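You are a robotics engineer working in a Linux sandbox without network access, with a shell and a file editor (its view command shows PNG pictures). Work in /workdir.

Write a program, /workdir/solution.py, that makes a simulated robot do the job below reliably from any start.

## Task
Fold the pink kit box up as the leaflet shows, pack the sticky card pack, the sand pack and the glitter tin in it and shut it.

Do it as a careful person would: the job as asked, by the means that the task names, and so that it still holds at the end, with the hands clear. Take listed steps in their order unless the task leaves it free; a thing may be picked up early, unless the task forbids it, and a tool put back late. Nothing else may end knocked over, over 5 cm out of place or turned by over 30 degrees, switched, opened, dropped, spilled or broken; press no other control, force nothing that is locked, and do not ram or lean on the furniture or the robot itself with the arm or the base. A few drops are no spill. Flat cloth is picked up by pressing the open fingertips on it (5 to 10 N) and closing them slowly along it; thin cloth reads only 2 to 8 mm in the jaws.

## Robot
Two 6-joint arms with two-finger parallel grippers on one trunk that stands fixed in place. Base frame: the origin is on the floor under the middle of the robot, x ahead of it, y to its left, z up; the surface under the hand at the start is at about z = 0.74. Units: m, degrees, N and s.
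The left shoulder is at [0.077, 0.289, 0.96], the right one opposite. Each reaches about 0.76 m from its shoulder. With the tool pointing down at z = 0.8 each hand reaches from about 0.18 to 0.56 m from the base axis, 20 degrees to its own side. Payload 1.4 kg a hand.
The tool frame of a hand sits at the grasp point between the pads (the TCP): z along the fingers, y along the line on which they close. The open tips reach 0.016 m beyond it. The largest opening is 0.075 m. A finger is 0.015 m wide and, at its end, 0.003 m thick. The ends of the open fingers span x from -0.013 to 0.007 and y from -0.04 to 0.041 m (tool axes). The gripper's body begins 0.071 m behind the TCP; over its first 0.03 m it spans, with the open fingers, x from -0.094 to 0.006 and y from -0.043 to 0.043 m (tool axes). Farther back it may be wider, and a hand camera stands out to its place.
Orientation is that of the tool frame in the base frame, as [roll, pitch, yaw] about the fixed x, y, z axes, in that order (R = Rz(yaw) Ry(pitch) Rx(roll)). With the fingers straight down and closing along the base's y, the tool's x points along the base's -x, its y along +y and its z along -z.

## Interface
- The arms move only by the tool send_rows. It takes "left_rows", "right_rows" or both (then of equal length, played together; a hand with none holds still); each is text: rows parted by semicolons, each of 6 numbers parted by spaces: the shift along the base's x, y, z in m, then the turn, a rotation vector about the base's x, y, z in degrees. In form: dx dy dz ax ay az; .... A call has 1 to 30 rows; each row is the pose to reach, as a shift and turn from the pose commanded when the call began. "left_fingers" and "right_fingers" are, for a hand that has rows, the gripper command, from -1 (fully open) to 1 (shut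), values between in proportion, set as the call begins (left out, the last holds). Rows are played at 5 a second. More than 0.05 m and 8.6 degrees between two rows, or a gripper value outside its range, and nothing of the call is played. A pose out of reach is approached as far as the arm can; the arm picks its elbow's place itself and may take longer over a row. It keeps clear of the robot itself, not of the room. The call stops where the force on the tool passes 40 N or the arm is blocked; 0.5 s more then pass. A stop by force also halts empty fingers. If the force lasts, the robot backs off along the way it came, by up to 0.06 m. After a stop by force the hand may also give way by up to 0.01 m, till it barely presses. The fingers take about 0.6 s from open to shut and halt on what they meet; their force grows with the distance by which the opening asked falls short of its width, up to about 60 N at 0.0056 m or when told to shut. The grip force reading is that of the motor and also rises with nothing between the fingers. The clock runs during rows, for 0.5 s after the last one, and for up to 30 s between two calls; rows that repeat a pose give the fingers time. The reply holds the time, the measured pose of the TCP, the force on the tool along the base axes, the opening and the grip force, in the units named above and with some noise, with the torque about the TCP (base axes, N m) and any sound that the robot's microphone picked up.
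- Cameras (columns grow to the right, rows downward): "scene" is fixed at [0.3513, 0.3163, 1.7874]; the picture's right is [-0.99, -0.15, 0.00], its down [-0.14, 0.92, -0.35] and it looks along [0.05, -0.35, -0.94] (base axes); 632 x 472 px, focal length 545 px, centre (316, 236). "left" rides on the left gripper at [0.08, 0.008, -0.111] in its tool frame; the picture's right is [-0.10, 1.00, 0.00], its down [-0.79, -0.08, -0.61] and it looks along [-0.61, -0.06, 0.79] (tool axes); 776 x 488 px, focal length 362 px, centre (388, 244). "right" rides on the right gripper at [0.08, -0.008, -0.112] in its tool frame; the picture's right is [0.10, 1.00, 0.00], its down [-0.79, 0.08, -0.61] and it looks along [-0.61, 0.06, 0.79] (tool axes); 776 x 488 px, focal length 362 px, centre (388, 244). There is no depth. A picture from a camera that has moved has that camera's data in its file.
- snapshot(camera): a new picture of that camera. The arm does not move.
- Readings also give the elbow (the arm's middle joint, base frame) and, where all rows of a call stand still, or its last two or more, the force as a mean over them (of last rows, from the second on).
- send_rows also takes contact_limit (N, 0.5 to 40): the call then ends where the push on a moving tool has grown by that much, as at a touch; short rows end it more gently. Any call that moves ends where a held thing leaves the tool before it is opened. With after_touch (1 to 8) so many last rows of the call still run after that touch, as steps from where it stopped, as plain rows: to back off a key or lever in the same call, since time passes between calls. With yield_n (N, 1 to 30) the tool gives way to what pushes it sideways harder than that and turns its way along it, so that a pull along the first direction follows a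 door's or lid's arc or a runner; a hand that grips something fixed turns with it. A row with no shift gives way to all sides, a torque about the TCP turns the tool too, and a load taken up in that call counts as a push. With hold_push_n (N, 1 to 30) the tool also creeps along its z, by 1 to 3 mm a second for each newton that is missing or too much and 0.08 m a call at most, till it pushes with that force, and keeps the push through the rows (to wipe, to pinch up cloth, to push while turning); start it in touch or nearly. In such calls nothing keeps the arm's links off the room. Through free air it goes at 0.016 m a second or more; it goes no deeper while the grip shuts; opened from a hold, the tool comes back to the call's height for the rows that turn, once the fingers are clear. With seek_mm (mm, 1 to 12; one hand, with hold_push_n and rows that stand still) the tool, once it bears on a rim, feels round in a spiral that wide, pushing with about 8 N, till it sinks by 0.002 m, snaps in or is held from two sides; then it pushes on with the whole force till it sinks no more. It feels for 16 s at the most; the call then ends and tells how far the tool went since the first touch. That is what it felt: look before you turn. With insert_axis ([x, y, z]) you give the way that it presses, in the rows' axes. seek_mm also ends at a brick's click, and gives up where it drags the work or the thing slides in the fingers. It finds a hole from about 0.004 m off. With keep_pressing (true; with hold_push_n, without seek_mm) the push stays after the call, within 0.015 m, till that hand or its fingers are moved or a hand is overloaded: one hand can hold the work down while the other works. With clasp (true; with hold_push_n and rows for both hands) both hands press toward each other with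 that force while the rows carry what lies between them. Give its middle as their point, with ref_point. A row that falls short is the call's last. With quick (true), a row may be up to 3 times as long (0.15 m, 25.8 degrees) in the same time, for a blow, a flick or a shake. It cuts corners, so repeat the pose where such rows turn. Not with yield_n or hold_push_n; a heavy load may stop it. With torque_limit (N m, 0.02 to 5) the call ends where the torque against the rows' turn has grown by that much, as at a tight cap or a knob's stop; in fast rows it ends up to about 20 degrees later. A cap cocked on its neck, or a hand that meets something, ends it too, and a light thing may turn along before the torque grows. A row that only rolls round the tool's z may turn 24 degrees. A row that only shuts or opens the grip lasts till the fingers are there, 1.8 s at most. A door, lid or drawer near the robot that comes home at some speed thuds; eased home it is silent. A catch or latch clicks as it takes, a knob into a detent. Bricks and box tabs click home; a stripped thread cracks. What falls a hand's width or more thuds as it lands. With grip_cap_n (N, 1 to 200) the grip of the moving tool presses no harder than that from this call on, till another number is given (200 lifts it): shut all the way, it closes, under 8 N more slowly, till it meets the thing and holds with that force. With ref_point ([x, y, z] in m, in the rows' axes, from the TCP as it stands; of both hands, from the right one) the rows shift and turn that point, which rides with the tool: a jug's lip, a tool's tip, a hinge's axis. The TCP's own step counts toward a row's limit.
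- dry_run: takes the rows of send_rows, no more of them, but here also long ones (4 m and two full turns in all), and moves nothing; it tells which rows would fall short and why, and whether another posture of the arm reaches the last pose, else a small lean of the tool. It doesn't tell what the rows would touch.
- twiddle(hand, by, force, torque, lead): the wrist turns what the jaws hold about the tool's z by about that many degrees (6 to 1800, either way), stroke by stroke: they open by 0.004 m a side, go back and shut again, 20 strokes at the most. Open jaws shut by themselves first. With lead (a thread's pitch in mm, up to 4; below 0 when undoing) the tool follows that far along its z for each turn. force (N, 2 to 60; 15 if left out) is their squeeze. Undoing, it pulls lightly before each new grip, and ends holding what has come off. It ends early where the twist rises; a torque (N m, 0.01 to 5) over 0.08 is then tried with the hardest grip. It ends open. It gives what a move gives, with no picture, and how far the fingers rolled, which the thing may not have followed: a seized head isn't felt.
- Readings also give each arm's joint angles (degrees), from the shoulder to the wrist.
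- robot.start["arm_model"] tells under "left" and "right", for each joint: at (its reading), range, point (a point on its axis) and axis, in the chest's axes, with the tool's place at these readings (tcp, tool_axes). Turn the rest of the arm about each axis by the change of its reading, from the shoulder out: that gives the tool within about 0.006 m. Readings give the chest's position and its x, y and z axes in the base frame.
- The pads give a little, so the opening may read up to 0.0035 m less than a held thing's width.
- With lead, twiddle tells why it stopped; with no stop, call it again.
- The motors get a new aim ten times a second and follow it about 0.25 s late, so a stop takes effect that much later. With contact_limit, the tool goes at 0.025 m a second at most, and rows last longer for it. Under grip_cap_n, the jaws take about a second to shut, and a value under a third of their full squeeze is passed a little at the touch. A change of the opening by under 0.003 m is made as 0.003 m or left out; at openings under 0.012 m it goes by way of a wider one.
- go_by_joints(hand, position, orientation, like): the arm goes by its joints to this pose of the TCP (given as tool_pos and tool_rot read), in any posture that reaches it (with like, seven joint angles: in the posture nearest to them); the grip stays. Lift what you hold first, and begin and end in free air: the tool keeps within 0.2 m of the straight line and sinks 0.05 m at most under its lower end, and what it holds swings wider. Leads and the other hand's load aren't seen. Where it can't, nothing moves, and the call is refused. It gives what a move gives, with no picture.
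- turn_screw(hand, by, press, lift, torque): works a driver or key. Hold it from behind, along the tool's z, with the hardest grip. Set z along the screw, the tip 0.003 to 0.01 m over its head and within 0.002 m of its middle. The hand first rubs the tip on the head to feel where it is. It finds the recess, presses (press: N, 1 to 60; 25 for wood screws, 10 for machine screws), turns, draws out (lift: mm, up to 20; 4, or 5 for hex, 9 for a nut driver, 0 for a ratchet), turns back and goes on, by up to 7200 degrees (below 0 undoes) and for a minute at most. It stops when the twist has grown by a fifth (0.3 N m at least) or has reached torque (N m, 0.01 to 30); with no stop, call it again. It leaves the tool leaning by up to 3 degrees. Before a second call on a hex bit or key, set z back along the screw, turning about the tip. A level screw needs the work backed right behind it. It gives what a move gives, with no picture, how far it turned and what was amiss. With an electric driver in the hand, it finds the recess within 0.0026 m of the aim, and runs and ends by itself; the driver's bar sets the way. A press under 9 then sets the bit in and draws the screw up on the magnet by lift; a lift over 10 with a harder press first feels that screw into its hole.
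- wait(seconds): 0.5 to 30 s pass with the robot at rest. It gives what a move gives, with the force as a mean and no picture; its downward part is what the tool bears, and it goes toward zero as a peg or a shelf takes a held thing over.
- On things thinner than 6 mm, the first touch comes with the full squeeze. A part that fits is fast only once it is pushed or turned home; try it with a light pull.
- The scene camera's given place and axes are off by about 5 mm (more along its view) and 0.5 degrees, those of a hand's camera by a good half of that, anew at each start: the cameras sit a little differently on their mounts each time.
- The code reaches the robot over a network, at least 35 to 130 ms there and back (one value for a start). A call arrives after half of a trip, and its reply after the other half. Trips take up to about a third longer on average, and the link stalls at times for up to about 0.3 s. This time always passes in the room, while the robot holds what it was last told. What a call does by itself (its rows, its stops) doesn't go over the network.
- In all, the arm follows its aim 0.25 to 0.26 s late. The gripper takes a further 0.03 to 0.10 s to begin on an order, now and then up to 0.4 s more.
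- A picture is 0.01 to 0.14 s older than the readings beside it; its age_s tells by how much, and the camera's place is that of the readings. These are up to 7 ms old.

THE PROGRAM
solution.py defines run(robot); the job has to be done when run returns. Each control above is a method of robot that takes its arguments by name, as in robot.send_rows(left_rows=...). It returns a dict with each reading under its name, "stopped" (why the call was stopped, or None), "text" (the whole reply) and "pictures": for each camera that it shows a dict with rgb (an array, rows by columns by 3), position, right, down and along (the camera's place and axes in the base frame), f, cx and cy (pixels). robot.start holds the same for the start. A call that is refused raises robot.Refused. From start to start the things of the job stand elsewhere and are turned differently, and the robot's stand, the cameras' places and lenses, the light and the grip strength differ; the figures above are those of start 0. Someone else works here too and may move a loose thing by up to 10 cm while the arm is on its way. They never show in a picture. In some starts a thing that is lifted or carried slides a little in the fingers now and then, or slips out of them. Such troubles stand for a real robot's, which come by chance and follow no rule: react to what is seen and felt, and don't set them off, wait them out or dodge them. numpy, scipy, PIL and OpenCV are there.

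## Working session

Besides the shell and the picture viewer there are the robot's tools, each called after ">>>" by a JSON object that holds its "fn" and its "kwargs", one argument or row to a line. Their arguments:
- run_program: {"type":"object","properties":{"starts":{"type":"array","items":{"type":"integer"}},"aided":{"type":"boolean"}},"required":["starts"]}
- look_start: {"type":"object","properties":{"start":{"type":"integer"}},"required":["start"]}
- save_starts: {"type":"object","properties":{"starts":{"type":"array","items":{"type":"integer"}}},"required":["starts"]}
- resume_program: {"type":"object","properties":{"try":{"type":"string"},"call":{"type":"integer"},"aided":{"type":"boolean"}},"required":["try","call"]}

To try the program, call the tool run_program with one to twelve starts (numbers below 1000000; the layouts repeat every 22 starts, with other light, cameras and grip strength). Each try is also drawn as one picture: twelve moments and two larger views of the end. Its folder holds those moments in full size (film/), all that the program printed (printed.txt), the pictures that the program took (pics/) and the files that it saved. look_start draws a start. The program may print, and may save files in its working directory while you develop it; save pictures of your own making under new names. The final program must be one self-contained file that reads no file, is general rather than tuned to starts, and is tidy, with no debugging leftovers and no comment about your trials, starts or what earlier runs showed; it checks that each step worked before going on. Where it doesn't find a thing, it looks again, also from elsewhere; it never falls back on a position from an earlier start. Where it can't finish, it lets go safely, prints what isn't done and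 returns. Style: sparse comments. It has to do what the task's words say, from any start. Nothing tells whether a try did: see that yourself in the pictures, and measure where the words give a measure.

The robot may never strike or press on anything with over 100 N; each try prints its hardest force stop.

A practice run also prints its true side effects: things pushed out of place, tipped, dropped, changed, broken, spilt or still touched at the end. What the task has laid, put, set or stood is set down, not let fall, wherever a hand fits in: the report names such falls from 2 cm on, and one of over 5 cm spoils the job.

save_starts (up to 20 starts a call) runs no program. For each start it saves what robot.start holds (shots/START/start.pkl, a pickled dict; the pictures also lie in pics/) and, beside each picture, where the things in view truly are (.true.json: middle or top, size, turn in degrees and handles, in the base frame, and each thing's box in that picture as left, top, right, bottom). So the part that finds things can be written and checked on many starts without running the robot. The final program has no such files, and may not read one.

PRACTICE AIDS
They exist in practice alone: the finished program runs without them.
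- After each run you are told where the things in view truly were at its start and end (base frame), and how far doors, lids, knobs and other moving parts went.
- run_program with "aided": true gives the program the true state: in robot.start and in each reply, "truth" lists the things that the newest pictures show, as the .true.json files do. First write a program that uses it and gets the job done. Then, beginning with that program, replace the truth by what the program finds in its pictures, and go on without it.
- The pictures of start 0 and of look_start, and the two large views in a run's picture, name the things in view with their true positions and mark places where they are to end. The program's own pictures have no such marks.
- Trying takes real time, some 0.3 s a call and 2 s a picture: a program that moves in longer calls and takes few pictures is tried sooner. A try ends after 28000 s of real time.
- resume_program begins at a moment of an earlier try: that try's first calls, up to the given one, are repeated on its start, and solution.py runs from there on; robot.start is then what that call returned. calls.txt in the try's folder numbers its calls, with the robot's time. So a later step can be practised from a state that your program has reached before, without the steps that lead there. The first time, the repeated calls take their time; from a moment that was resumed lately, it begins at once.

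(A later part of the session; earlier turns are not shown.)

View /workdir/tmp/a.png

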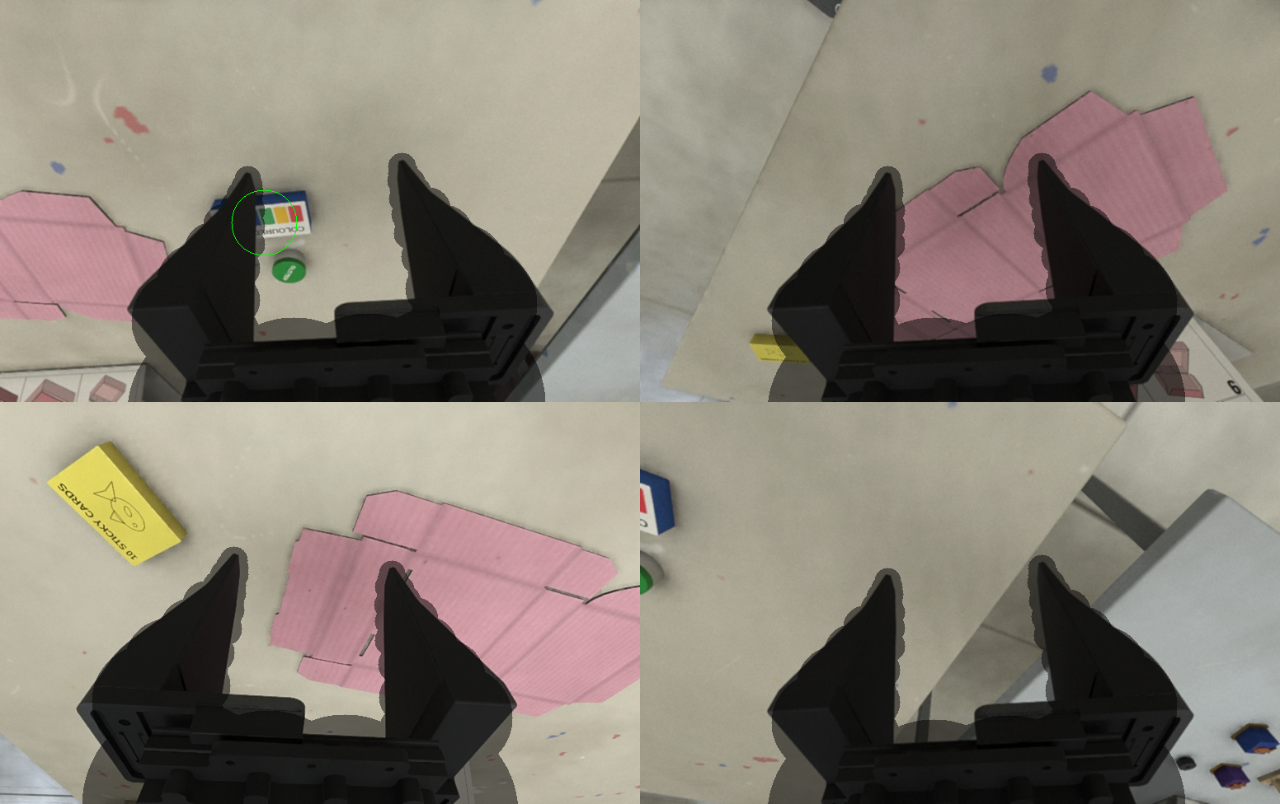

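```bash
cd /workdir; cat src/e_sight.py src/f_bench.py
```

```text
FIXED = np.full(6 + len(CREASES), .001)


def share(box, views):
    shown, matched = agreement(box, views)
    return matched.sum() / max(shown.sum(), 25)


def misfit(box, view):
    """How many spots of a view are pink beside the box, or aren't on it."""
    rows, columns = np.mgrid[3:view.pink.shape[0]:7, 3:view.pink.shape[1]:7].reshape(2, -1)
    covered = np.isfinite(box.hit(view.position, view.rays(np.c_[columns, rows]))).any(0)
    return view.free[rows, columns] @ np.where(covered, view.pink[rows, columns] < .25, view.pink[rows, columns] > .75)


def merit(box, views):
    shown, matched = agreement(box, views)
    return np.sum(matched - .6 * shown) - .4 * sum(misfit(box, view) for view in views)


def doubtful(box, views, creases, least):
    """Whether the views bear out less than this part of what hangs on the creases."""
    panels = MOVES[:, [CREASES.index(crease) for crease in creases]].any(1)
    shown, matched = [each[panels].sum() for each in agreement(box, views)]
    return shown >= 8 and matched < least * shown


class Sight:
    """Takes the pictures, and learns from views of the flat blank how the arms and the cameras truly stand."""

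    def __init__(self, link, arms):
        self.link, self.arms, self.balance = link, arms, {}
        scene = link.robot.start['pictures']['scene']
        self.scene = np.array(scene['position']), np.transpose([scene[axis] for axis in ('right', 'down', 'along')])
        # Both arms' errors, the scene camera's shift and turn, and the blank's pose.
        self.state = np.r_[ERROR_MEAN, ERROR_MEAN, np.zeros(9)]
        self.spread = np.diag(np.r_[ERROR_SD, ERROR_SD, 4, 4, 7, .4, .4, .4, 1, 1, 1] ** 2)

    def error(self, arm, state):
        return state[26 * self.arms.index(arm):][:26]

    def camera(self, arm, q, state):
        if arm is None:
            return self.scene[0] + state[52:55] / 1000, turn(state[55:58]) @ self.scene[1]
        return camera_pose(arm.hand, q, self.error(arm, state))

    def blank(self, state):
        return Box.lying(*state[58:60] / 1000, state[60])

    def view(self, arm=None):
        name, q = (arm.hand, arm.flexed()) if arm else ('scene', None)
        view = View(self.link.robot.snapshot(camera=name)['pictures'][name], *self.camera(arm, q, self.state),
                    np.vstack([each.body() for each in self.arms]), np.tile(RADII, 2), self.balance.get(name))
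        self.balance[name], view.arm, view.q = view.balance, arm, q
        return view

    def slopes(self, residual, state):
        miss = residual(state)
        return miss, np.transpose([(miss - residual(state + step)) * 100 for step in np.eye(len(state)) / 100])

    def update(self, residual, noise):
        state = self.state
        for _ in range(3):
            miss, J = self.slopes(residual, state)
            miss = miss + J @ (state - self.state)
            weight = np.linalg.inv(J @ self.spread @ J.T + noise)
            gain = self.spread @ J.T @ weight
            state = self.state + gain @ miss
        if miss @ weight @ miss > 60:
            return False
        self.state, self.spread = state, self.spread - gain @ J @ self.spread
        for arm in self.arms:
            arm.error = self.error(arm, state)
            arm.aim = Aim(*true_pose(arm.hand, arm.wanted, arm.error), point=ZERO)
        return True

    def place_blank(self, box):
        self.state[58:] = *box.centre[:2] * 1000, box.yaw()
        self.spread[58:], self.spread[:, 58:] = 0, 0
        self.spread[58:, 58:] = np.diag([900, 900, 50])

    def learn(self, view):
        """Learns from where a view shows the blank; tells whether it did show it about there."""
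        blank = self.blank(self.state)

        def residual(state):
            now, (position, axes) = self.blank(state), self.camera(view.arm, view.q, state)
            return np.r_[(now.at(blank.local(view.position)) - position) * 1000,
                         turn_of(now.R @ blank.R.T @ view.axes @ axes.T)]
        view.position, view.axes = view.given = self.camera(view.arm, view.q, self.state)
        J = self.slopes(residual, self.state)[1]
        sd = np.sqrt(np.diag(J @ self.spread @ J.T)).clip(max=[12] * 3 + [3] * 3) + np.repeat([4, .8], 3)
        if view.arm and sd[3:].max() > 2.2:
            seen = search_box(view, blank, .06, blank.yaw() + np.arange(-12, 13, 3))
            view.given = blank.at(seen.local(view.position)), blank.R @ seen.R.T @ view.axes
        information = fit_box(blank, [view], FIXED, [sd], 10)[2][-6:, -6:]
        noise = np.linalg.inv(information + np.diag((3 * sd) ** -2)) + np.diag(np.repeat([.4, .1], 3) ** 2)
        return share(blank, [view]) > .6 and self.update(residual, noise)

    def learn_mount(self, arm, views):
        """Learns from the open fingers' tips how the camera sits on the hand."""
        def tips(state):
            at, axes = camera_mount(arm.hand, self.error(arm, state))
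            points = (np.array([[.0048, -.0399, .0149], [.0048, .0399, .0149]]) - at) @ axes
            return points[:, :2] / points[:, 2:] * views[0].f + views[0].middle
        seen = finger_tips(views, tips(self.state))
        self.update(lambda state: (seen - tips(state)).ravel(), np.eye(4) * .7)

    @staticmethod
    def find(guess, views, otherwise, fast, moved):
        """The box as the views show it, or None. Creases that aren't fast may stand in one of the other ways."""
        def fit(box, changed, moved):
            sd = [.01 if crease in fast else 10 if crease in changed else
                  4 if crease == 'back wall' and box.angles[crease] > 10 else 1.5 for crease in CREASES]
            shakes = [np.repeat([1.5, .06] if view.arm is None else [.7, .12] if view is views[0] else [2, .4], 3)
                      for view in views]
            return fit_box(box, views, np.r_[moved, moved, .3, .4, .4, moved / 2, sd], shakes)[0]

        def better(*boxes):
            return max(boxes, key=lambda each: merit(each, views))
        changed = set().union(*otherwise)
        box = fit(guess, changed, moved)
        if share(box, views) < .6 and not all(view.arm for view in views):
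            for view in views:
                view.position, view.axes = view.given
            found = [fit(search_box(view, guess, .16, guess.yaw() + np.arange(-60, 61, 5)), changed, 6) for view in views]
            box = fit(better(box, *found), changed, 2)
        for crease in CREASES:
            if crease in changed - fast and doubtful(box, views, [crease], .85):
                box = better(box, fit(search_crease(box, views, crease, guess.angles[crease] + np.arange(-21, 13, 3)), (), 2))
        for angles in otherwise:
            if doubtful(box, views, angles, .8 if len(angles) > 1 else .65):
                box = better(box, fit(box.bent(angles), angles, 2))
        for crease in CREASES:
            least = .65 if crease in changed else .45 if box.angles[crease] < 60 else .3
            if crease not in fast and doubtful(box, views, [crease], least):
                angles = np.arange(-15, 131, 3)
                if all(view.arm for view in views):
                    likely = [guess.angles[crease], *(each[crease] for each in otherwise if crease in each)]
                    angles = np.arange(min(likely) - 21, max(likely) + 22, 3)
                other = fit(search_crease(box, views, crease, angles), (), 2)
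                if merit(other, views) > merit(box, views) + 3 and not doubtful(other, views, [crease], .65):
                    box = other
        return box.level() if share(box, views) > .55 else None


# The part of the table that the box may sweep, and the places for the work on it.
ZONE = np.array([[.15, -.36], [.61, .29]])
MIDDLE = (.415, -.015, 180)
WING_PLACE = {-1: (.48, -.01, 148), 1: (.49, .06, 172)}


def zoned(box, corners):
    """The box shifted by the least into the zone."""
    points = (box.centre + corners @ box.R.T)[:, :2]
    shift = (ZONE[0] - points.min(0)).clip(min=0) + (ZONE[1] - points.max(0)).clip(max=0)
    return Box(box.centre + np.r_[shift, 0], box.R, box.angles)


class Bench:
    """The arms at the table: their ways through free air, their looks and their touches."""

    def __init__(self, robot):
        self.link = Link(robot)
        self.arms = self.left, self.right = self.link.arms
        self.sight = Sight(self.link, self.arms)
        self.box, self.otherwise, self.fast, self.items, self.pressed = None, [], set(), {}, False
        self.missed, self.blocking = Counter(), []
        self.random = np.random.default_rng(0)

    def other(self, arm):
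        return self.left if arm is self.right else self.right

    def resting(self, arm):
        axes = frame([.13, -.4 * SIDE[arm.hand], -.9], np.array([-.3, SIDE[arm.hand], 0]))
        return Aim([.33, .3 * SIDE[arm.hand], .95], axes, point=ZERO)

    def aside(self, arm):
        return Aim([.25, .52 * SIDE[arm.hand], .97], DOWN, point=ZERO)

    def way(self, arm, aim, gap):
        """Joint angles that lead to the aim clear of everything."""
        beside, ends = self.other(arm).body(), [arm.wanted, arm.solve(aim)]

        def clearances(q):
            points = arm.body(q, gap)
            box = np.min(self.box.distance(points) - RADII) if self.box else 1
            return points, np.array([room(points, self.link.far) + .01, np.min(points[:, 2] - RADII) - TABLE - .015,
                                     apart(points, beside) - .015, box])
        tight = [clearances(q) for q in ends]

        @cache
        def clear(a, b):
            number = int(abs(nodes[b] - nodes[a]).max() / 2) + 2
            for t in self.random.permutation(number + 1) / number:
                points, gaps = clearances(nodes[a] + (nodes[b] - nodes[a]) * t)
                need = np.min([least - .002 + .12 * norm(points - at)[:FINGERS].min() for at, least in tight], 0)
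                if np.any(gaps < need.clip(max=.014)):
                    return False
            return True
        vias = [self.resting(arm), self.aside(arm)]
        for end in (arm.aim, aim):
            vias += [end.lifted(40), end.lifted(90), end.back(45), end.back(45).lifted(60)]
            vias += [Aim(np.r_[end.p[:2] * part + arm_base(arm.hand)[:2] * (1 - part), z],
                         leaning(arm.hand, end.p, 25, 0, 0)) for part, z in product((.75, 1), (.9, 1))]
        nodes = ends + [q for q in map(arm.joints_for, vias) if within_limits(q)]
        others = range(2, len(nodes))
        routes = [(0, *middle, 1) for number in range(4) for middle in permutations(others, number)]
        lengths = cdist(nodes, nodes) + 15
        for route in sorted(routes, key=lambda route: lengths[route[:-1], route[1:]].sum()):
            if all(map(clear, route, route[1:])):
                return [nodes[k] for k in route[1:]]
        raise Failed('the %s hand has no free way' % arm.hand)

    def go(self, arm, aim, grip=None):
        arm.follow(self.way(arm, aim, max(arm.gap(), grip or 0)), aim, grip, grip_cap_n=200)

    def rest(self, *arms):
        for arm in arms:
            if norm(arm.aim.tcp() - self.resting(arm).p) > .03:
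                self.go(arm, self.resting(arm))
            if arm.adrift:
                self.link.anchor(arm)
                arm.forget()

    def expect(self, angles, *otherwise):
        """Notes how creases should stand now, and how else they may."""
        self.otherwise += [*otherwise, {crease: self.box.angles[crease] for crease in angles}]
        self.box = self.box.bent(angles)

    def look(self, *arms, moved=4):
        """Finds the box again in these hands' pictures, of which the first counts most; None is the scene camera."""
        views = [self.sight.view(arm) for arm in arms]
        box = self.sight.find(self.box, views, self.otherwise, self.fast, moved)
        if box is None and None not in arms:
            box = self.sight.find(self.box, views + [self.sight.view()], self.otherwise, self.fast, 10)
        if box is None:
            raise Failed('the box isn\'t seen')
        self.box = box

    def inspect(self):
        self.rest(*self.arms)
        self.look(None, *self.arms, moved=8)
        self.otherwise.clear()

    def reach(self, arm, pose, grip=None):
        """Goes to a pose near the box and looks from there; follows the box if it has been moved."""
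        helping = [self.other(arm)] * self.near_box(self.other(arm))
        for _ in range(3):
            self.go(arm, pose(), grip)
            self.look(arm, *helping)
            if norm(pose().p - arm.aim.p) < .02:
                return
        raise Failed('the box doesn\'t stay in its place')

    def land(self, arm, aim):
        """Lowers the fingers till they bear on what lies about at the aim; gives the aim at that height."""
        arm.move(aim.lifted(6))
        arm.settle()
        arm.move(aim.lifted(-3.5), step=.003)
        for _ in range(5):
            height = arm.where()[2]
            if height - arm.aim.p[2] > .0016:
                return aim.lifted((height - aim.p[2]) * 1000 + .3)
            arm.move(arm.aim.lifted(-2))
        raise Failed('there is nothing under the fingers')

    def pinch(self, arm, least=1, most=5):
        arm.grip(0)
        if not least < arm.gap() < most:
            raise Failed('the %s hand missed its grip' % arm.hand)

    def release(self, arm, gap=26, back=55):
        arm.move(arm.aim.moved())
        arm.grip(gap, grip_cap_n=200)
        arm.move(arm.aim.back(back))

    def near_box(self, arm):
        return bool(self.box and np.min(self.box.distance(arm.body()) - RADII) < .02)

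    def let_go(self):
        """Takes both hands off whatever they touch."""
        for arm in self.arms:
            with suppress(Failed):
                arm.forget()
                if self.near_box(arm) or arm.aim.p[2] < TABLE + .06:
                    arm.move(arm.aim)
                    arm.grip(min(75, arm.gap() + 22), grip_cap_n=200)
                    arm.move(max([arm.aim.back(50), arm.aim.back(30).lifted(35), arm.aim.lifted(50)],
                                 key=lambda aim: arm.ease([aim]) > -3))
        for arm in self.arms:
            with suppress(Failed):
                self.rest(arm)

    def find_blank(self):
        middle = Box.lying(.42, -.03, 0)
        for arm in (None, *self.arms):
            if arm:
                self.go(arm, self.resting(arm))
            view = self.sight.view(arm)
            box = search_box(view, middle, .24, range(0, 360, 5))
            box = fit_box(box, [view], np.r_[8, 8, FIXED[2:5], 4, FIXED[6:]], [np.repeat([5, 1.5 if arm else .3], 3)])[0]
            if share(box, [view]) > .5:
                self.box = box.level()
                self.sight.place_blank(self.box)
                self.sight.learn(view)
                return view
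        raise Failed('the blank isn\'t seen')

    def viewpoints(self, arm, number):
        """Poses that show the blank, with joint angles as unlike as can be."""
        options, beside = [], self.other(arm).body()
        for x, y, distance, tilt, azimuth, roll in self.random.uniform(
                [-50, -80, .2, 0, -100, -100], [50, 170, .36, 55, 100, 100], (500, 6)):
            target = self.box.at((x, y, 0))
            aim = watching(arm.hand, target, distance, leaning(arm.hand, target, tilt, azimuth, roll))
            q, points = arm.posed(aim, 75)
            if (arm.ease([aim], 75, beside) > 8 and np.min(points[:, 2] - RADII) > TABLE + .055
                    and points[len(HAND) - 1, 2] > TABLE + .62 * distance):
                options.append((q, aim))
        chosen = [max(options, key=lambda option: option[1].p[2] - .2 * option[1].R[2, 2])]
        while len(chosen) < number:
            chosen.append(max(options, key=lambda option: min(norm((option[0] - q) * [2, 2, 2, 1, 1, .6]) for q, _ in chosen)))
        return [aim for _, aim in chosen]

    def survey(self):
        for arm in self.arms:
            self.go(arm, self.aside(arm), 75)
        for arm in self.arms:
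            self.sight.view(arm)
        self.find_blank()
        for arm in self.arms:
            views, learned = [], 0
            for aim in self.viewpoints(arm, 11):
                with suppress(Failed):
                    self.go(arm, aim)
                    arm.settle()
                    views.append(self.sight.view(arm))
                    if self.sight.learn(views[-1]):
                        learned += 1
                    else:
                        self.go(arm, self.aside(arm))
                        self.find_blank()
                if learned == 7:
                    break
            if learned < 4:
                raise Failed('the %s hand\'s camera doesn\'t show the blank' % arm.hand)
            self.sight.learn_mount(arm, views)
            self.box = self.sight.blank(self.sight.state)
            self.go(arm, self.aside(arm))
```

```bash
cd /workdir; cat src/a_arm.py
```

```text
"""Folds the kit box, packs it and shuts it."""
import re
from collections import Counter, namedtuple
from contextlib import suppress
from functools import cache
from heapq import heappop, heappush
from itertools import count, groupby, permutations, product, takewhile

import cv2
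import numpy as np
from scipy.spatial.distance import cdist
from scipy.spatial.transform import Rotation

TABLE = 0.74
STAND, FAR = 0.172, 0.69
X, Y, UP = np.eye(3)
ZERO = np.zeros(3)
DOWN = np.diag([-1., 1, -1])
TIP = np.array([.0015, 0, .014])
SIDE = {'left': 1, 'right': -1}
LIMITS = np.array([[-148, 173], [-88, 118], [16, 175], [-88, 88], [2, 178], [-118, 118.]])
STIFFNESS = np.array([4.4, 7.1, 4.4, .39, .33, .18])
FRICTION = np.array([.08, .24, .14, .45, .55, .62])
FLEX = np.array([.01, .028, .01, .44, .43, .1])
FLANGE = np.array([[0, 0, 1.], [0, 1, 0], [-1, 0, 0]])
# An arm's errors: joint offsets, base shift, base tilt, link lengths, sag, camera shift, camera turn.
ERROR_MEAN = np.r_[0, .65, -.1, 0, 0, 0, 0, 0, -3.3, 0, -1, -1.7, -1.4, -.5, 0, .28, .05, .44, .43, 0, np.zeros(6)]
ERROR_SD = np.r_[1, .5, .5, 2, 2, 2.5, 10, 6, 3, .15, .2, .8, .8, .6, .01, .1, .1, .15, .15, .05, [1.9] * 3, [.25] * 3]


class Failed(Exception):
    pass


class Slipped(Failed):
    pass


def sin(a):
    return np.sin(np.radians(a))


def cos(a):
    return np.cos(np.radians(a))


def atan2(y, x):
    return np.degrees(np.arctan2(y, x))


def wrap(a):
    return (a + 180) % 360 - 180


def norm(v):
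    return np.sqrt(np.sum(np.square(v), -1))


def unit(v):
    return np.asarray(v, float) / (norm(v)[..., None] + 1e-12)


def dot(a, b):
    return np.sum(a * b, -1)


def turn(v):
    return cv2.Rodrigues(np.radians(np.asarray(v, float)))[0]


def turn_of(R):
    return np.degrees(Rotation.from_matrix(R).as_rotvec())


def rot_x(a):
    return turn([a, 0, 0])


def rot_y(a):
    return turn([0, a, 0])


def rot_z(a):
    return turn([0, 0, a])


def frame(z, x):
    """Tool axes with the fingers along z and the camera's side towards x."""
    z = unit(z)
    x = unit(x - np.dot(x, z) * z)
    return np.array([x, np.cross(z, x), z]).T


def pad(sign, gap):
    """The tip of one finger, in the tool's axes."""
    return TIP + Y * np.sign(sign) * gap / 2000


def arm_base(hand):
    return np.array([.06, .3 * SIDE[hand], .96])


def chain(hand, q, link=ZERO):
    """The joints' points and axes, and the tool's pose."""
    s, base = SIDE[hand], arm_base(hand)
    R0 = rot_z(-s * q[0])
    shoulder = base + R0[:, 0] * .02
    R1 = R0 @ rot_y(q[1])
    elbow = shoulder + R1[:, 2] * (.264 + link[0])
    R2 = R1 @ rot_y(q[2] - 90)
    fore = elbow + R2 @ [.245 + link[1], 0, .06 + .24 * link[1]]
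    R3 = R2 @ rot_y(q[3])
    wrist = fore + R3[:, 0] * (.074 + link[2])
    R4 = R3 @ rot_z(s * (q[4] - 90))
    R5 = R4 @ rot_x(-s * q[5])
    points = np.array([base, shoulder, elbow, fore, wrist, wrist])
    axes = np.array([-s * UP, R0[:, 1], R0[:, 1], R0[:, 1], s * R3[:, 2], -s * R4[:, 0]])
    return points, axes, wrist + R5 @ [.1663, 0, -.044], R5 @ FLANGE


def inverse(hand, p, R):
    s = SIDE[hand]
    w = p - .1663 * R[:, 2] - .044 * R[:, 0] - arm_base(hand)
    yaw = atan2(w[1], w[0])
    z = rot_z(-yaw) @ R[:, 2]
    pitch, swing = atan2(-z[2], z[0]), atan2(z[1], np.hypot(z[0], z[2]))
    M = (rot_z(yaw) @ rot_y(pitch) @ rot_z(swing)).T @ R @ FLANGE.T
    r, u = np.hypot(w[0], w[1]) - .02 - .074 * cos(pitch), w[2] + .074 * sin(pitch)
    upper, fore = .264, np.hypot(.245, .06)
    c = (r * r + u * u - upper ** 2 - fore ** 2) / (2 * upper * fore)
    if abs(c) > 1:
        return None
    bend = np.degrees(np.arccos(c))
    shoulder = atan2(r, u) - atan2(fore * sin(bend), upper + fore * c)
    elbow = bend + atan2(.06, .245)
    return np.array([-s * yaw, shoulder, elbow, pitch - shoulder - elbow + 90, 90 + s * swing,
                     -s * atan2(M[2, 1], M[1, 1])])


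def within_limits(q):
    return q is not None and np.all(q > LIMITS[:, 0]) and np.all(q < LIMITS[:, 1])


def levers(hand, q, point):
    """The joints' torques for each newton at a point of the tool."""
    points, axes, p, R = chain(hand, q)
    return np.cross(axes, p + R @ point - points)


def gravity(hand, q):
    P, A, p, R = chain(hand, q)
    masses = [(1.47, (P[1] + P[2]) / 2), (.98, (P[2] + P[3]) / 2),
              (.47, P[3] + (P[4] - P[3]) * .676 + SIDE[hand] * A[4] * .03),
              (.4, P[4] + R[:, 2] * .01), (.7, p - R @ [.035, 0, .09])]
    torque = np.zeros(6)
    for j, (mass, centre) in enumerate(masses, 2):
        d = centre - P[:j]
        torque[:j] -= 9.81 * mass * (A[:j, 0] * d[:, 1] - A[:j, 1] * d[:, 0])
    return torque / [1, 10, 5, 1, 1, 1]


def true_pose(hand, q, error):
    p, R = chain(hand, q + error[:6] + error[14:20] * gravity(hand, q), error[11:14] / 1000)[2:]
    tilt = turn([error[9], error[10], 0])
    return arm_base(hand) + tilt @ (p - arm_base(hand)) + error[6:9] / 1000, tilt @ R


def camera_mount(hand, error):
    s = SIDE[hand]
    axes = frame([-.6088, -.0596 * s, .791], np.array([-.0974 * s, .9952, 0]))
    return np.array([.0803, .0078 * s, -.1119]) + error[20:23] / 1000, turn(error[23:26]) @ axes


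def camera_pose(hand, q, error):
    (p, R), (at, axes) = true_pose(hand, q, error), camera_mount(hand, error)
    return p + R @ at, R @ axes


def hand_balls():
    """Balls that fill a hand: x, y, z, radius, and the finger that each moves with."""
    balls = []
    for z, r in ((12.5, 3.5), (6, 3.5), (-1, 4), (-9, 4.5), (-19, 6), (-32, 8), (-46, 11), (-60, 12)):
        edge = np.interp(z, [-71, -55, 9, 15], [-80, -60, -13, -5])
        for x in np.linspace(edge + r, 7 - r, 2 + int((7 - edge - 2 * r) / (1.7 * r))):
            balls += [(x, s * (r - 2 * (r < 5)), z, r, s) for s in (1, -1)]
    balls += [(x, y, -86, 18, 0) for x in np.linspace(-79, -9, 4) for y in np.linspace(-30, 30, 4)]
    balls += [(-44, 0, z, 35, 0) for z in (-115, -150, -190)]
    balls += [(20, 0, -128, 10, 0), (38, 0, -128, 10, 0), (56, 0, -126, 10, 0), (86, 0, -119, 28, 0)]
    return np.array(balls) / [1000, 1000, 1000, 1000, 1]


HAND = hand_balls()
FINGERS = int(np.sum(HAND[:, 4] != 0))
RADII = np.r_[HAND[:, 3], [.036] * 3, [.046] * 12]


def body(hand, q, p, R, gap):
    """The middles of the balls that fill the hand and the arm."""
    joints, axes = chain(hand, q)[:2]
    t = np.linspace(0, 1, 6)[:, None]
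    wrist = joints[4] + np.outer([0, 0, .74], joints[3] - joints[4]) + np.outer([0, .07, .03], axes[4] * SIDE[hand])
    return np.vstack([p + (HAND[:, :3] + np.outer(HAND[:, 4], Y) * gap / 2000) @ R.T, wrist,
                      joints[3] + (joints[2] - joints[3]) * t, joints[2] + (joints[1] - joints[2]) * t])


def apart(one, other):
    return np.min(cdist(one, other) - RADII[:, None] - RADII)


def between(shapes, others):
    return min(map(apart, shapes, others))


def room(points, far):
    """How far the hand and the forearm keep from the robot's stand, its trunk and the leaflet's end of the table."""
    x, y, z = points[:-6].T
    stand = np.maximum(x - STAND, z - .92)
    trunk = np.maximum(x - .14, abs(y) - .16)
    return np.min(np.min([stand, trunk, far - x + .6 * (z - TABLE)], 0) - RADII[:-6])


class Aim:
    """A pose for a point of the tool, and the force and torque that it is to exert there."""

    def __init__(self, p, R, force=ZERO, point=TIP, torque=ZERO):
        self.p, self.R, self.point = np.array(p, float), R, np.array(point, float)
        self.force, self.torque = np.array(force, float), np.array(torque, float)

    def tcp(self):
        return self.p - self.R @ self.point

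    def moved(self, shift=ZERO, force=ZERO):
        return Aim(self.p + shift, self.R, force, self.point)

    def lifted(self, mm):
        return self.moved(UP * mm / 1000)

    def back(self, mm):
        return self.moved(-self.R[:, 2] * mm / 1000)

    def pressing(self, newtons):
        return self.moved(force=-UP * newtons)

    def towards(self, end, rows):
        p, v = self.tcp() + self.R @ end.point, turn_of(end.R @ self.R.T)
        return [Aim(p + (end.p - p) * t, turn(v * t) @ self.R, self.force + (end.force - self.force) * t, end.point,
                    self.torque + (end.torque - self.torque) * t) for t in np.arange(1, rows + 1) / rows]


class Arm:
    """Works in true poses, and leads the soft joints by their friction and their load."""

    def __init__(self, link, hand):
        self.link, self.hand = link, hand
        self.error = ERROR_MEAN.copy()
        self.command, self.adrift = self.reading(), False
        self.forget()

    def forget(self):
        self.wanted, self.lead = self.joints(), np.zeros(6)
        self.aim = Aim(*true_pose(self.hand, self.wanted, self.error), point=ZERO)

    def reading(self):
        last = self.link.last
        return (np.array(last[self.hand + '_tool_pos'], float),
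                Rotation.from_euler('xyz', last[self.hand + '_tool_rot'], degrees=True).as_matrix())

    def joints(self):
        coarse = np.delete(self.link.last[self.hand + '_joint angles'], 2)
        fine = inverse(self.hand, *self.reading())
        return fine if fine is not None and abs(fine - coarse).max() < 1 else coarse

    def gap(self):
        return self.link.last[self.hand + '_finger_gap'] * 1000

    def force(self):
        """The force that the tool exerts, from how far the joints trail their command."""
        q, commanded = self.joints(), inverse(self.hand, *self.command)
        if commanded is None:
            return ZERO
        A = levers(self.hand, q, self.aim.point) / (STIFFNESS * FRICTION)[:, None]
        return np.linalg.lstsq(A, (commanded - q - self.lead) / FRICTION, rcond=None)[0]

    def flexed(self, touching=False):
        q = self.joints()
        if touching or norm(self.aim.force) > 1:
            return q - FLEX * (levers(self.hand, q, self.aim.point) @ self.force())
        return q

    def where(self):
        p, R = true_pose(self.hand, self.flexed(True), self.error)
        return p + R @ self.aim.point

    def take_aim(self, aim):
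        """Goes on from this aim, where the tool already is."""
        self.aim, self.wanted = aim, self.solve(aim)

    def body(self, q=None, gap=None):
        q = self.flexed() if q is None else q
        return body(self.hand, q, *true_pose(self.hand, q, self.error), self.gap() if gap is None else gap)

    def joints_for(self, aim, rounds=3):
        p, R = aim.tcp(), aim.R
        for _ in range(rounds):
            q = inverse(self.hand, p, R)
            if q is None:
                return None
            at, axes = true_pose(self.hand, q, self.error)
            p, R = p + aim.tcp() - at, aim.R @ axes.T @ R
        return inverse(self.hand, p, R)

    def solve(self, aim):
        q = self.joints_for(aim, 2)
        if not within_limits(q):
            self.forget()
            raise Failed('a pose is out of the %s hand\'s reach' % self.hand)
        return q

    def posed(self, aim, gap=30):
        q = self.joints_for(aim, 1)
        return (None, None) if q is None else (q, body(self.hand, q, aim.tcp(), aim.R, gap))

    def ease(self, aims, gap=30, beside=None, least=-5):
        """How well the poses keep from the joints' limits, the room and the other arm; under 0 they fail."""
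        worst = 99
        for aim in aims:
            q, points = self.posed(aim, gap)
            if q is None:
                return -99
            worst = min(worst, np.min(q - LIMITS[:, 0]) - 2, np.min(LIMITS[:, 1] - q) - 2, (q[2] - 14) ** 2 / 70 - 3,
                        500 * room(points, self.link.far), 1000 * np.min((points[:, 2] - RADII)[FINGERS:] - TABLE),
                        99 if beside is None else 500 * apart(points, beside) - 5)
            if worst < least:
                break
        return worst

    def led(self, q, aim):
        """The joint angles to command for the aim's force."""
        torque = levers(self.hand, q, aim.point) @ aim.force + chain(self.hand, q)[1] @ aim.torque
        return q + torque * (1 / STIFFNESS + FLEX)

    def loaded(self, q, aim):
        return chain(self.hand, self.led(q, aim) + self.lead)[2:]

    def shapes(self, aim, gap):
        """The arm's balls as they truly stand, and as the robot reckons them when it keeps its arms apart."""
        q, points = self.posed(aim, gap)
        return points, body(self.hand, self.led(q, aim), *chain(self.hand, self.led(q, aim))[2:], gap)

    def rows_to(self, end, step):
        start = self.aim
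        rows = max(norm(end.p - start.tcp() - start.R @ end.point) / step, norm(end.tcp() - start.tcp()) / .04,
                   norm(turn_of(end.R @ start.R.T)) / 6.5, abs(self.solve(end) - self.wanted).max() / 7,
                   norm(end.force - start.force) / 5)
        return max(1, int(np.ceil(rows - 1e-3)))

    def plan(self, end, rows):
        poses = []
        for self.aim in self.aim.towards(end, rows):
            q = self.solve(self.aim)
            self.lead = np.clip(self.lead + 2 * (q - self.wanted), -FRICTION, FRICTION)
            self.wanted = q
            poses.append(self.loaded(q, self.aim))
        return poses

    def move(self, *aims, step=.04, grip=None, **options):
        poses = [pose for aim in aims for pose in self.plan(aim, self.rows_to(aim, step))]
        self.link.play({self: poses}, {self: grip}, **options)

    def settle(self):
        bias = np.zeros(6)
        for _ in range(2):
            miss = self.wanted - self.joints()
            if norm(np.radians(miss) @ levers(self.hand, self.wanted, self.aim.point)) < .0007:
                break
            off = abs(miss) > .3 * FRICTION
            same = off & (self.lead * miss > .9 * FRICTION * abs(miss))
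            bias += np.clip(miss, -FRICTION, FRICTION) * same
            self.lead = np.where(off, FRICTION * np.sign(miss), self.lead)
            self.link.play({self: [self.loaded(self.wanted + bias, self.aim)]})

    def grip(self, gap, **options):
        self.link.play({self: [self.command] * 3}, {self: gap}, **options)

    def follow(self, route, aim, grip=None, **options):
        poses = []
        for q in route:
            start, self.wanted = self.wanted, q
            self.lead = np.clip(2 * (q - start), -FRICTION, FRICTION)
            reach = norm(chain(self.hand, q)[2] - chain(self.hand, start)[2])
            rows = int(max(abs(q - start).max() / 6.5, reach / .04)) + 1
            poses += poses[-1:] + [chain(self.hand, start + (q - start) * t + self.lead)[2:]
                                   for t in np.arange(1, rows + 1) / rows]
        self.aim = aim
        self.link.play({self: poses}, {self: grip}, **options)


class Link:
    """Sends commanded poses to the robot as rows."""

    def __init__(self, robot):
        self.robot, self.last, self.sounds, self.far = robot, robot.start, '', FAR
        self.arms = [Arm(self, hand) for hand in SIDE]

    def wait(self, seconds):
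        self.heard(self.robot.wait(seconds=seconds))

    def heard(self, reply):
        self.last = reply
        self.sounds += str(reply.get('heard') or '')

    def play(self, paths, grips=None, holding=False, **options):
        """Unless the hand is to be holding something, it goes on where a thing leaves the fingers."""
        paths = {arm: self.divided([arm.command] + path) for arm, path in paths.items()}
        while any(paths.values()):
            number = min(30, max(map(len, paths.values())))
            call, ends = dict(options), {}
            for arm, path in paths.items():
                part = (path + (path[-1:] or [arm.command]) * number)[:number]
                p0, R0 = arm.command
                call[arm.hand + '_rows'] = '; '.join(
                    '%.5f %.5f %.5f %.3f %.3f %.3f' % (*(p - p0), *turn_of(R @ R0.T)) for p, R in part)
                if (grips or {}).get(arm) is not None:
                    call[arm.hand + '_fingers'] = float(np.clip(1 - grips[arm] / 37.5, -1, 1))
                ends[arm] = part[-1]
            reply = self.robot.send_rows(**call)
            for arm in ends:
                arm.command = ends[arm]
            self.heard(reply)
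            stopped = self.last['stopped'] or ''
            if not stopped and 'short by' not in self.last['text']:
                paths = {arm: path[number:] for arm, path in paths.items()}
                continue
            # A stop makes the measured pose the commanded one, for both hands.
            row = re.search(r'row (\d+)', stopped)
            if 'left the tool' in stopped and row and not holding:
                paths = {arm: self.divided([arm.reading()] + (paths.get(arm, [])[int(row.group(1)):] or [arm.command]))
                         for arm in self.arms}
                for arm in self.arms:
                    arm.command = arm.reading()
                continue
            for arm in self.arms if stopped else paths:
                arm.command = arm.reading()
                arm.adrift = True
                if not stopped:
                    self.anchor(arm)
                arm.forget()
            raise (Slipped if 'left the tool' in stopped else Failed)(stopped or 'the arm fell short of a pose')

    def anchor(self, arm):
        """Makes the commanded pose known again."""
        p, R = arm.reading()
        with suppress(self.robot.Refused):
            self.heard(self.robot.go_by_joints(
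                hand=arm.hand, position=list(p + UP * .01), orientation=list(self.last[arm.hand + '_tool_rot']),
                like=list(self.last[arm.hand + '_joint angles'])))
            arm.command, arm.adrift = (p + UP * .01, R), False

    @staticmethod
    def divided(poses):
        out = []
        for (p0, R0), (p1, R1) in zip(poses, poses[1:]):
            v = turn_of(R1 @ R0.T)
            rows = int(max(norm(p1 - p0) / .048, norm(v) / 8.3)) + 1
            out += [(p0 + (p1 - p0) * k / rows, turn(v * k / rows) @ R0) for k in range(1, rows + 1)]
        return out

    def together(self, arms, stages, step=.04):
        """Moves the arms in step; each stage has an aim for each."""
        paths = {arm: [] for arm in arms}
        for aims in stages:
            rows = max(arm.rows_to(aim, step) for arm, aim in zip(arms, aims))
            for arm, aim in zip(arms, aims):
                paths[arm] += arm.plan(aim, rows)
        self.play(paths)
```

```bash
cd /workdir; cat src/b_box.py src/d_poses.py
```

```text
# The blank, in mm: x across, y from the front wall to the lid, z from the middle of the card.
CARD = 2.4
BLANK_MIDDLE = np.array([0, 56., 0])
NAME, END = {-1: 'left ', 1: 'right '}, {-1: 'front ', 1: 'back '}


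def mirrored(half):
    return half + [(-x, y) for x, y in half[::-1]]


def blank():
    """For each panel: its parent, a point on its crease, the way that it extends, and its outline."""
    panels = {
        'base': (None, (0, 0), (0, 1), mirrored([(76.5, -69), (76.5, 69)])),
        'front wall': ('base', (0, -69), (0, -1), mirrored([(77.5, -114), (77.5, -69)])),
        'wall top': ('front wall', (0, -114), (0, -1), mirrored([(73.5, -121), (73.5, -114)])),
        'inner wall': ('wall top', (0, -121), (0, -1),
                       mirrored([(22, -163.4), (25, -166.4), (57, -166.4), (60, -163.4), (70.6, -163.4), (73.5, -121)])),
        'back wall': ('base', (0, 69), (0, 1), mirrored([(76.5, 69), (76.5, 114)])),
        'lid': ('back wall', (0, 114), (0, 1), mirrored([(72.2, 114), (72.2, 242)])),
        'lid flap': ('lid', (0, 242), (0, 1), mirrored([(66.8, 242), (55.4, 277.8)]))}
    for s, name in NAME.items():
        for panel, parent, crease, way, outline in (
                ('side', 'base', (76.5, 0), (1, 0), [(76.5, -66), (121.1, -66), (121.1, 66), (76.5, 66)]),
                ('front ear', name + 'side', (100, -66), (0, -1),
                 [(79.5, -66), (79.5, -124.1), (109.2, -124.1), (119.3, -103.8), (119.3, -66)]),
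                ('back ear', name + 'side', (100, 66), (0, 1),
                 [(119.3, 66), (119.3, 97.8), (109.2, 117.6), (79.5, 117.6), (79.5, 66)]),
                ('lid wing', 'lid', (72.2, 178), (1, 0),
                 [(72.2, 119), (78, 120.6), (85.8, 125.3), (93.8, 134.1), (101.7, 146.2), (108.7, 160.3),
                  (108.7, 220.3), (72.2, 234.5)])):
            panels[name + panel] = (parent, (s * crease[0], crease[1]), (s * way[0], way[1]),
                                    [(s * x, y) for x, y in outline[::s]])
    return {name: (parent, np.r_[crease, 0.], np.r_[way, 0.], np.c_[outline, np.zeros(len(outline))])
            for name, (parent, crease, way, outline) in panels.items()}


PANELS = blank()
INDEX = {name: k for k, name in enumerate(PANELS)}
CREASES = list(PANELS)[1:]


def lineage(panel):
    return [] if panel is None else lineage(PANELS[panel][0]) + [panel]


def bounds():
    """Each panel's convex hull, as lines."""
    lines = np.tile([0, 0, -1e3], (len(PANELS), 10, 1))
    for k, (_, _, _, outline) in enumerate(PANELS.values()):
        corners = cv2.convexHull(outline[:, :2].astype('f4'))[:, 0]
        out = unit((np.roll(corners, -1, 0) - corners)[:, ::-1] * [1, -1])
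        lines[k, :len(out)] = np.c_[out, -dot(out, corners)]
    return lines


def rim_points():
    """Points along the panels' rims: the panel, the point, the way out, and whether the card is cut there."""
    rows = []
    for name, (_, _, _, outline) in PANELS.items():
        creases = [panel[1:3] for other, panel in PANELS.items() if panel[0] and name in (other, panel[0])]
        for a, b in zip(outline, np.roll(outline, -1, 0)):
            number = int((norm(b - a) - 2) / 5)
            for p in a + (b - a) * (np.arange(number)[:, None] + .5) / max(number, 1):
                cut = all(abs(dot(p - crease, way)) > .1 for crease, way in creases)
                rows.append((INDEX[name], p / 1000, np.cross(unit(b - a), UP), cut))
    return [np.array(column) for column in zip(*rows)]


BOUNDS = bounds()
RIM_PANEL, RIM_POINT, RIM_OUT, RIM_CUT = rim_points()
MOVES = np.array([[crease in lineage(panel) for crease in CREASES] for panel in PANELS])


class Box:
    """The pose of the box and the angles of its creases."""

    def __init__(self, centre, R, angles=None):
        self.centre, self.R = np.array(centre, float), R
        self.angles = dict(dict.fromkeys(CREASES, 0.), **(angles or {}))

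    @staticmethod
    def lying(x, y, yaw, angles=None):
        return Box([x, y, TABLE + CARD / 2000], rot_z(yaw), angles)

    def yaw(self):
        return atan2(self.R[1, 0], self.R[0, 0])

    def lie(self):
        return (*self.centre[:2], self.yaw())

    def level(self):
        return Box.lying(*self.lie(), self.angles)

    def bent(self, angles):
        return Box(self.centre, self.R, dict(self.angles, **angles))

    def tipped(self, panel, angle):
        """The box turned up about the crease of a panel that stays where it is."""
        crease, way = PANELS[panel][1:3]
        R = self.R @ turn(np.cross(UP, way) * angle)
        return Box(self.centre + (self.R - R) @ crease / 1000, R, self.angles).bent({panel: self.angles[panel] + angle})

    def folded(self, panel, p, R):
        crease, way = PANELS[panel][1:3]
        axes = R @ turn(np.array([way[1], -way[0], 0]) * self.angles[panel])
        return p + (R - axes) @ crease / 1000, axes

    def place(self, panel):
        return (self.centre, self.R) if panel == 'base' else self.folded(panel, *self.place(PANELS[panel][0]))

    def places(self):
        places = {'base': (self.centre, self.R)}
        for panel in CREASES:
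            places[panel] = self.folded(panel, *places[PANELS[panel][0]])
        return [np.array(column) for column in zip(*places.values())]

    def at(self, point, panel='base'):
        p, R = self.place(panel)
        return p + np.asarray(point, float) @ R.T / 1000

    def local(self, p):
        return (p - self.centre) @ self.R * 1000

    def outlines(self):
        return [p + panel[3] @ R.T / 1000 for p, R, panel in zip(*self.places(), PANELS.values())]

    def aim(self, point, axes, panel='base', force=ZERO, tip=TIP):
        return Aim(self.at(point, panel), self.place(panel)[1] @ axes, self.R @ np.array(force, float), tip)

    def distance(self, points):
        p, R = self.places()
        local = (points - p[:, None]) @ R * 1000
        beside = np.max(local[..., :2] @ BOUNDS[..., :2].transpose(0, 2, 1) + BOUNDS[:, None, :, 2], -1)
        return np.min(np.hypot(beside.clip(0), local[..., 2]), 0) / 1000

    def hit(self, origin, rays):
        """How far along each ray it meets each panel."""
        p, R = self.places()
        start, way = (origin - p)[:, None] @ R, rays @ R
        t = -start[..., 2] / (way[..., 2] + 1e-12)
        at = (start + t[..., None] * way)[..., :2] * 1000
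        inside = np.max(at @ BOUNDS[..., :2].transpose(0, 2, 1) + BOUNDS[:, None, :, 2], -1) < 0
        return np.where(inside & (t > 0), t, np.inf)


def astride(box, panel, angle, camera, lean, along=0, out=22, force=ZERO):
    """The fingers on both faces of a panel; the camera is on that side along its crease, and leans to it."""
    _, crease, way, _ = PANELS[panel]
    line = abs(np.cross(UP, way))
    axes = frame(-way * cos(lean) - line * camera * sin(lean), line * camera)
    return box.bent({panel: angle}).aim(crease + way * out + line * along, axes, panel, force)


def over_side(s, camera, lean, tilt):
    """Tool axes that point down and, by the tilt, inwards over a side of the blank."""
    return frame(-(s * X * sin(tilt) + UP * cos(tilt)) * cos(lean) - Y * camera * sin(lean), Y * camera)


def on_edge(box, s, camera, lean, point, tilt=8, force=ZERO):
    """The outer finger's lowest corner at a point."""
    axes = over_side(s, camera, lean, tilt)
    return box.aim(point, axes, force=force, tip=pad(axes[0, 1] * s, 75) + X * lean / 6000)


def swung(s, angle, radius):
    """A point of the blank when that side is lifted about the other side's crease."""
    return np.array([s * (radius * cos(angle) - 76.5), 0, radius * sin(angle)])


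def levered(box, s, angle):
    """The blank while that side is lifted; the lid rides up on its lower wing."""
    return box.tipped(NAME[-s] + 'side', angle).bent({'back wall': angle / 3.6})


def lever_poses(box, s, camera, lean):
    side = NAME[s] + 'side'
    return [on_edge(box, s, camera, lean, swung(s, 0, 205)), on_edge(box, s, camera, lean, swung(s, 26, 197), 4, -8 * s * X),
            on_edge(box, s, camera, lean, swung(s, 1, 218), 40),
            astride(box.tipped(NAME[-s] + 'side', 33), side, 12, camera, lean), astride(box, side, 88, camera, lean)]


def leaning(hand, at, tilt, azimuth, roll):
    """Tool axes that lean from the vertical, with the azimuth and the roll reckoned from the way the arm points."""
    outwards = atan2(*(at - arm_base(hand))[1::-1])
    way = rot_z(outwards + azimuth) @ X
    return frame(way * sin(tilt) - UP * cos(tilt), rot_z(outwards + roll) @ -X)


def watching(hand, target, distance, axes):
    """The pose that shows the target in the part of the hand's picture that the fingers leave free."""
    at, camera = camera_mount(hand, ERROR_MEAN)
    return Aim(target - axes @ (camera @ unit([0, -.3, 1]) * distance + at), axes, point=ZERO)


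def from_front(tilt):
    return frame([0, sin(tilt), -cos(tilt)], X)


def from_behind(tilt, skew=0):
    return rot_z(-skew) @ frame([0, -sin(tilt), -cos(tilt)], X)


def on_ear(box, s, end, angle, off=5):
    """The shut fingers against the outer face of an ear."""
    ear = NAME[s] + END[end] + 'ear'
    at = box.bent({ear: angle}).at((s * 97.5, end * np.interp(angle, [60, 140], [106, 98]), -off), ear)
    return Aim(at, box.R @ frame([0, -end * sin(42), -cos(42)], end * Y))


def behind(box, angles, panel, y, axes, push, ahead=3):
    """The shut fingers against the outer face of a panel, with the box bent to these angles."""
    bent = box.bent(angles)
    return Aim(bent.at((0, y, -1.2), panel), box.R @ axes, bent.place(panel)[1][:, 2] * push,
               pad(axes[2, 1], 2 * ahead))


def behind_front(box, angle):
    return behind(box, {'front wall': angle, 'wall top': 0, 'inner wall': 0}, 'front wall', -147, from_front(57),
                  min(4, angle / 6))


def behind_lid(box, wall, lid, reach, push=2):
    tilt = np.interp(wall + lid, [100, 165], [55, 25])
    return behind(box, {'back wall': wall, 'lid': lid}, 'lid', 114 + reach, from_behind(tilt, tilt * 25 / 55), push,
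                  np.interp(wall + lid, [110, 150], [3, -1]))


def rolling(box, angle):
    """One finger rolls the inner wall over by this angle; the other comes to back the front wall. Also the gap."""
    top = min(.6 * angle, 88)
    bent = box.bent({'front wall': 90, 'wall top': top, 'inner wall': angle - top})
    at = box.local(bent.at((0, -148, -1.2), 'inner wall'))
    span = at[1] + 70.2 + np.interp(angle, [75, 110], [9, 0])
    tilt = np.clip(atan2(at[2] - 21, span), 0, 57)
    gap = span / cos(tilt)
    inner = 300 / (34 if angle < 130 else 27)
    outer = max(0, (300 - inner * (27 + 7 * cos(angle - top) + 45 * cos(angle))) / 21)
    axes = from_front(tilt)
    return box.aim(at, axes, force=[0, inner * cos(angle) + .7 * outer * (angle > 100), -inner * sin(angle)],
                   tip=pad(axes[1, 1] + axes[2, 1], gap + np.interp(angle, [20, 60], [6, 0]))), gap


def backing_front(box, off):
    """The lower finger of the open hand behind the front wall, and the upper one over the inner wall."""
    return box.aim((0, -70.2 - off, 25 - off / 5), from_front(45), tip=pad(-from_front(45)[2, 1], 62))


def on_wing(box, s, angle):
    return astride(box, NAME[s] + 'lid wing', angle, 1, 68, 26, 24)


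def on_flap(box, wall, angle):
    return astride(box.bent({'back wall': wall}), 'lid flap', angle, 1, 30, 0, 19)


def finger_end(y):
    return np.array([1, y, 16]) / 1000


def on_rim(box, up=0, y=-65, force=ZERO):
    return box.aim((0, y, 47 + up), from_front(45), force=force, tip=finger_end(-5))


def spanning(box, wall, lid, push=0):
    """The upper finger of the open hand pushes the lid, so that the lower one comes to lie behind the back wall."""
    angle = wall + lid
    at = box.bent({'back wall': wall, 'lid': lid}).at((0, 114 + np.interp(angle, [130, 155], [62, 61]), -1.2), 'lid')
    return box.aim(box.local(at), from_behind(min(187 - angle, 56), np.interp(angle, [100, 140], [20, 0])),
                   force=push * np.array([0, -sin(angle), cos(angle) - .25]), tip=finger_end(34.5))


def backing(box, y=64.2, force=ZERO):
    return box.aim((0, y, 34), from_behind(45), force=force, tip=finger_end(-33))


def tucking(box, wall, angle, beyond, off=0, push=0):
    """The lower finger stands beyond the flap's crease by so much, while the upper one lies on the lid."""
    tilt = max(33, 281 - 1.6 * angle)
    aim = box.bent({'back wall': wall, 'lid': angle - wall}).aim(
        (0, 242 + beyond, 21.7 - off), frame([0, -sin(tilt), cos(tilt)], X), 'lid', tip=finger_end(21))
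    return aim.moved(force=push * unit(box.at((0, 70, 40)) - aim.p) - 2 * UP * (push > 0))


def on_lid(box, up, finger=0):
    return box.aim((0, -40, 46.2 + up), from_front(0), tip=finger_end(-finger))


class Grip(namedtuple('Grip', 'arm s camera lean along', defaults=[0])):
    """A way for a hand to hold the box: by a side, or by the front wall where s is 0."""

    def pose(self, box, angle=88):
        if self.s:
            return astride(box, NAME[self.s] + 'side', angle, self.camera, self.lean, self.along, 23)
        return box.aim((self.along, -65.5, 24), frame([-self.camera * sin(self.lean), 0, -cos(self.lean)], X * self.camera))

    def approach(self, box):
        """The poses above the panel, before it and astride it."""
        aim = self.pose(box, np.clip(box.angles[NAME[self.s] + 'side'], 36, 88) if self.s else 88)
        return [aim.back(35).lifted(25), aim.back(35), aim]

    def scoop(self, box):
        """The same for a side that lies nearly flat, with the lower finger along the table."""
        axes = self.pose(box, 36).R
        low = Aim(box.at((self.s * 103.5, self.along, 3)), axes, point=pad(-axes[2, 1], 26))
        before = low.moved(box.R[:, 0] * self.s * .028)
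        return [before.lifted(60), before.lifted(4), low]
```

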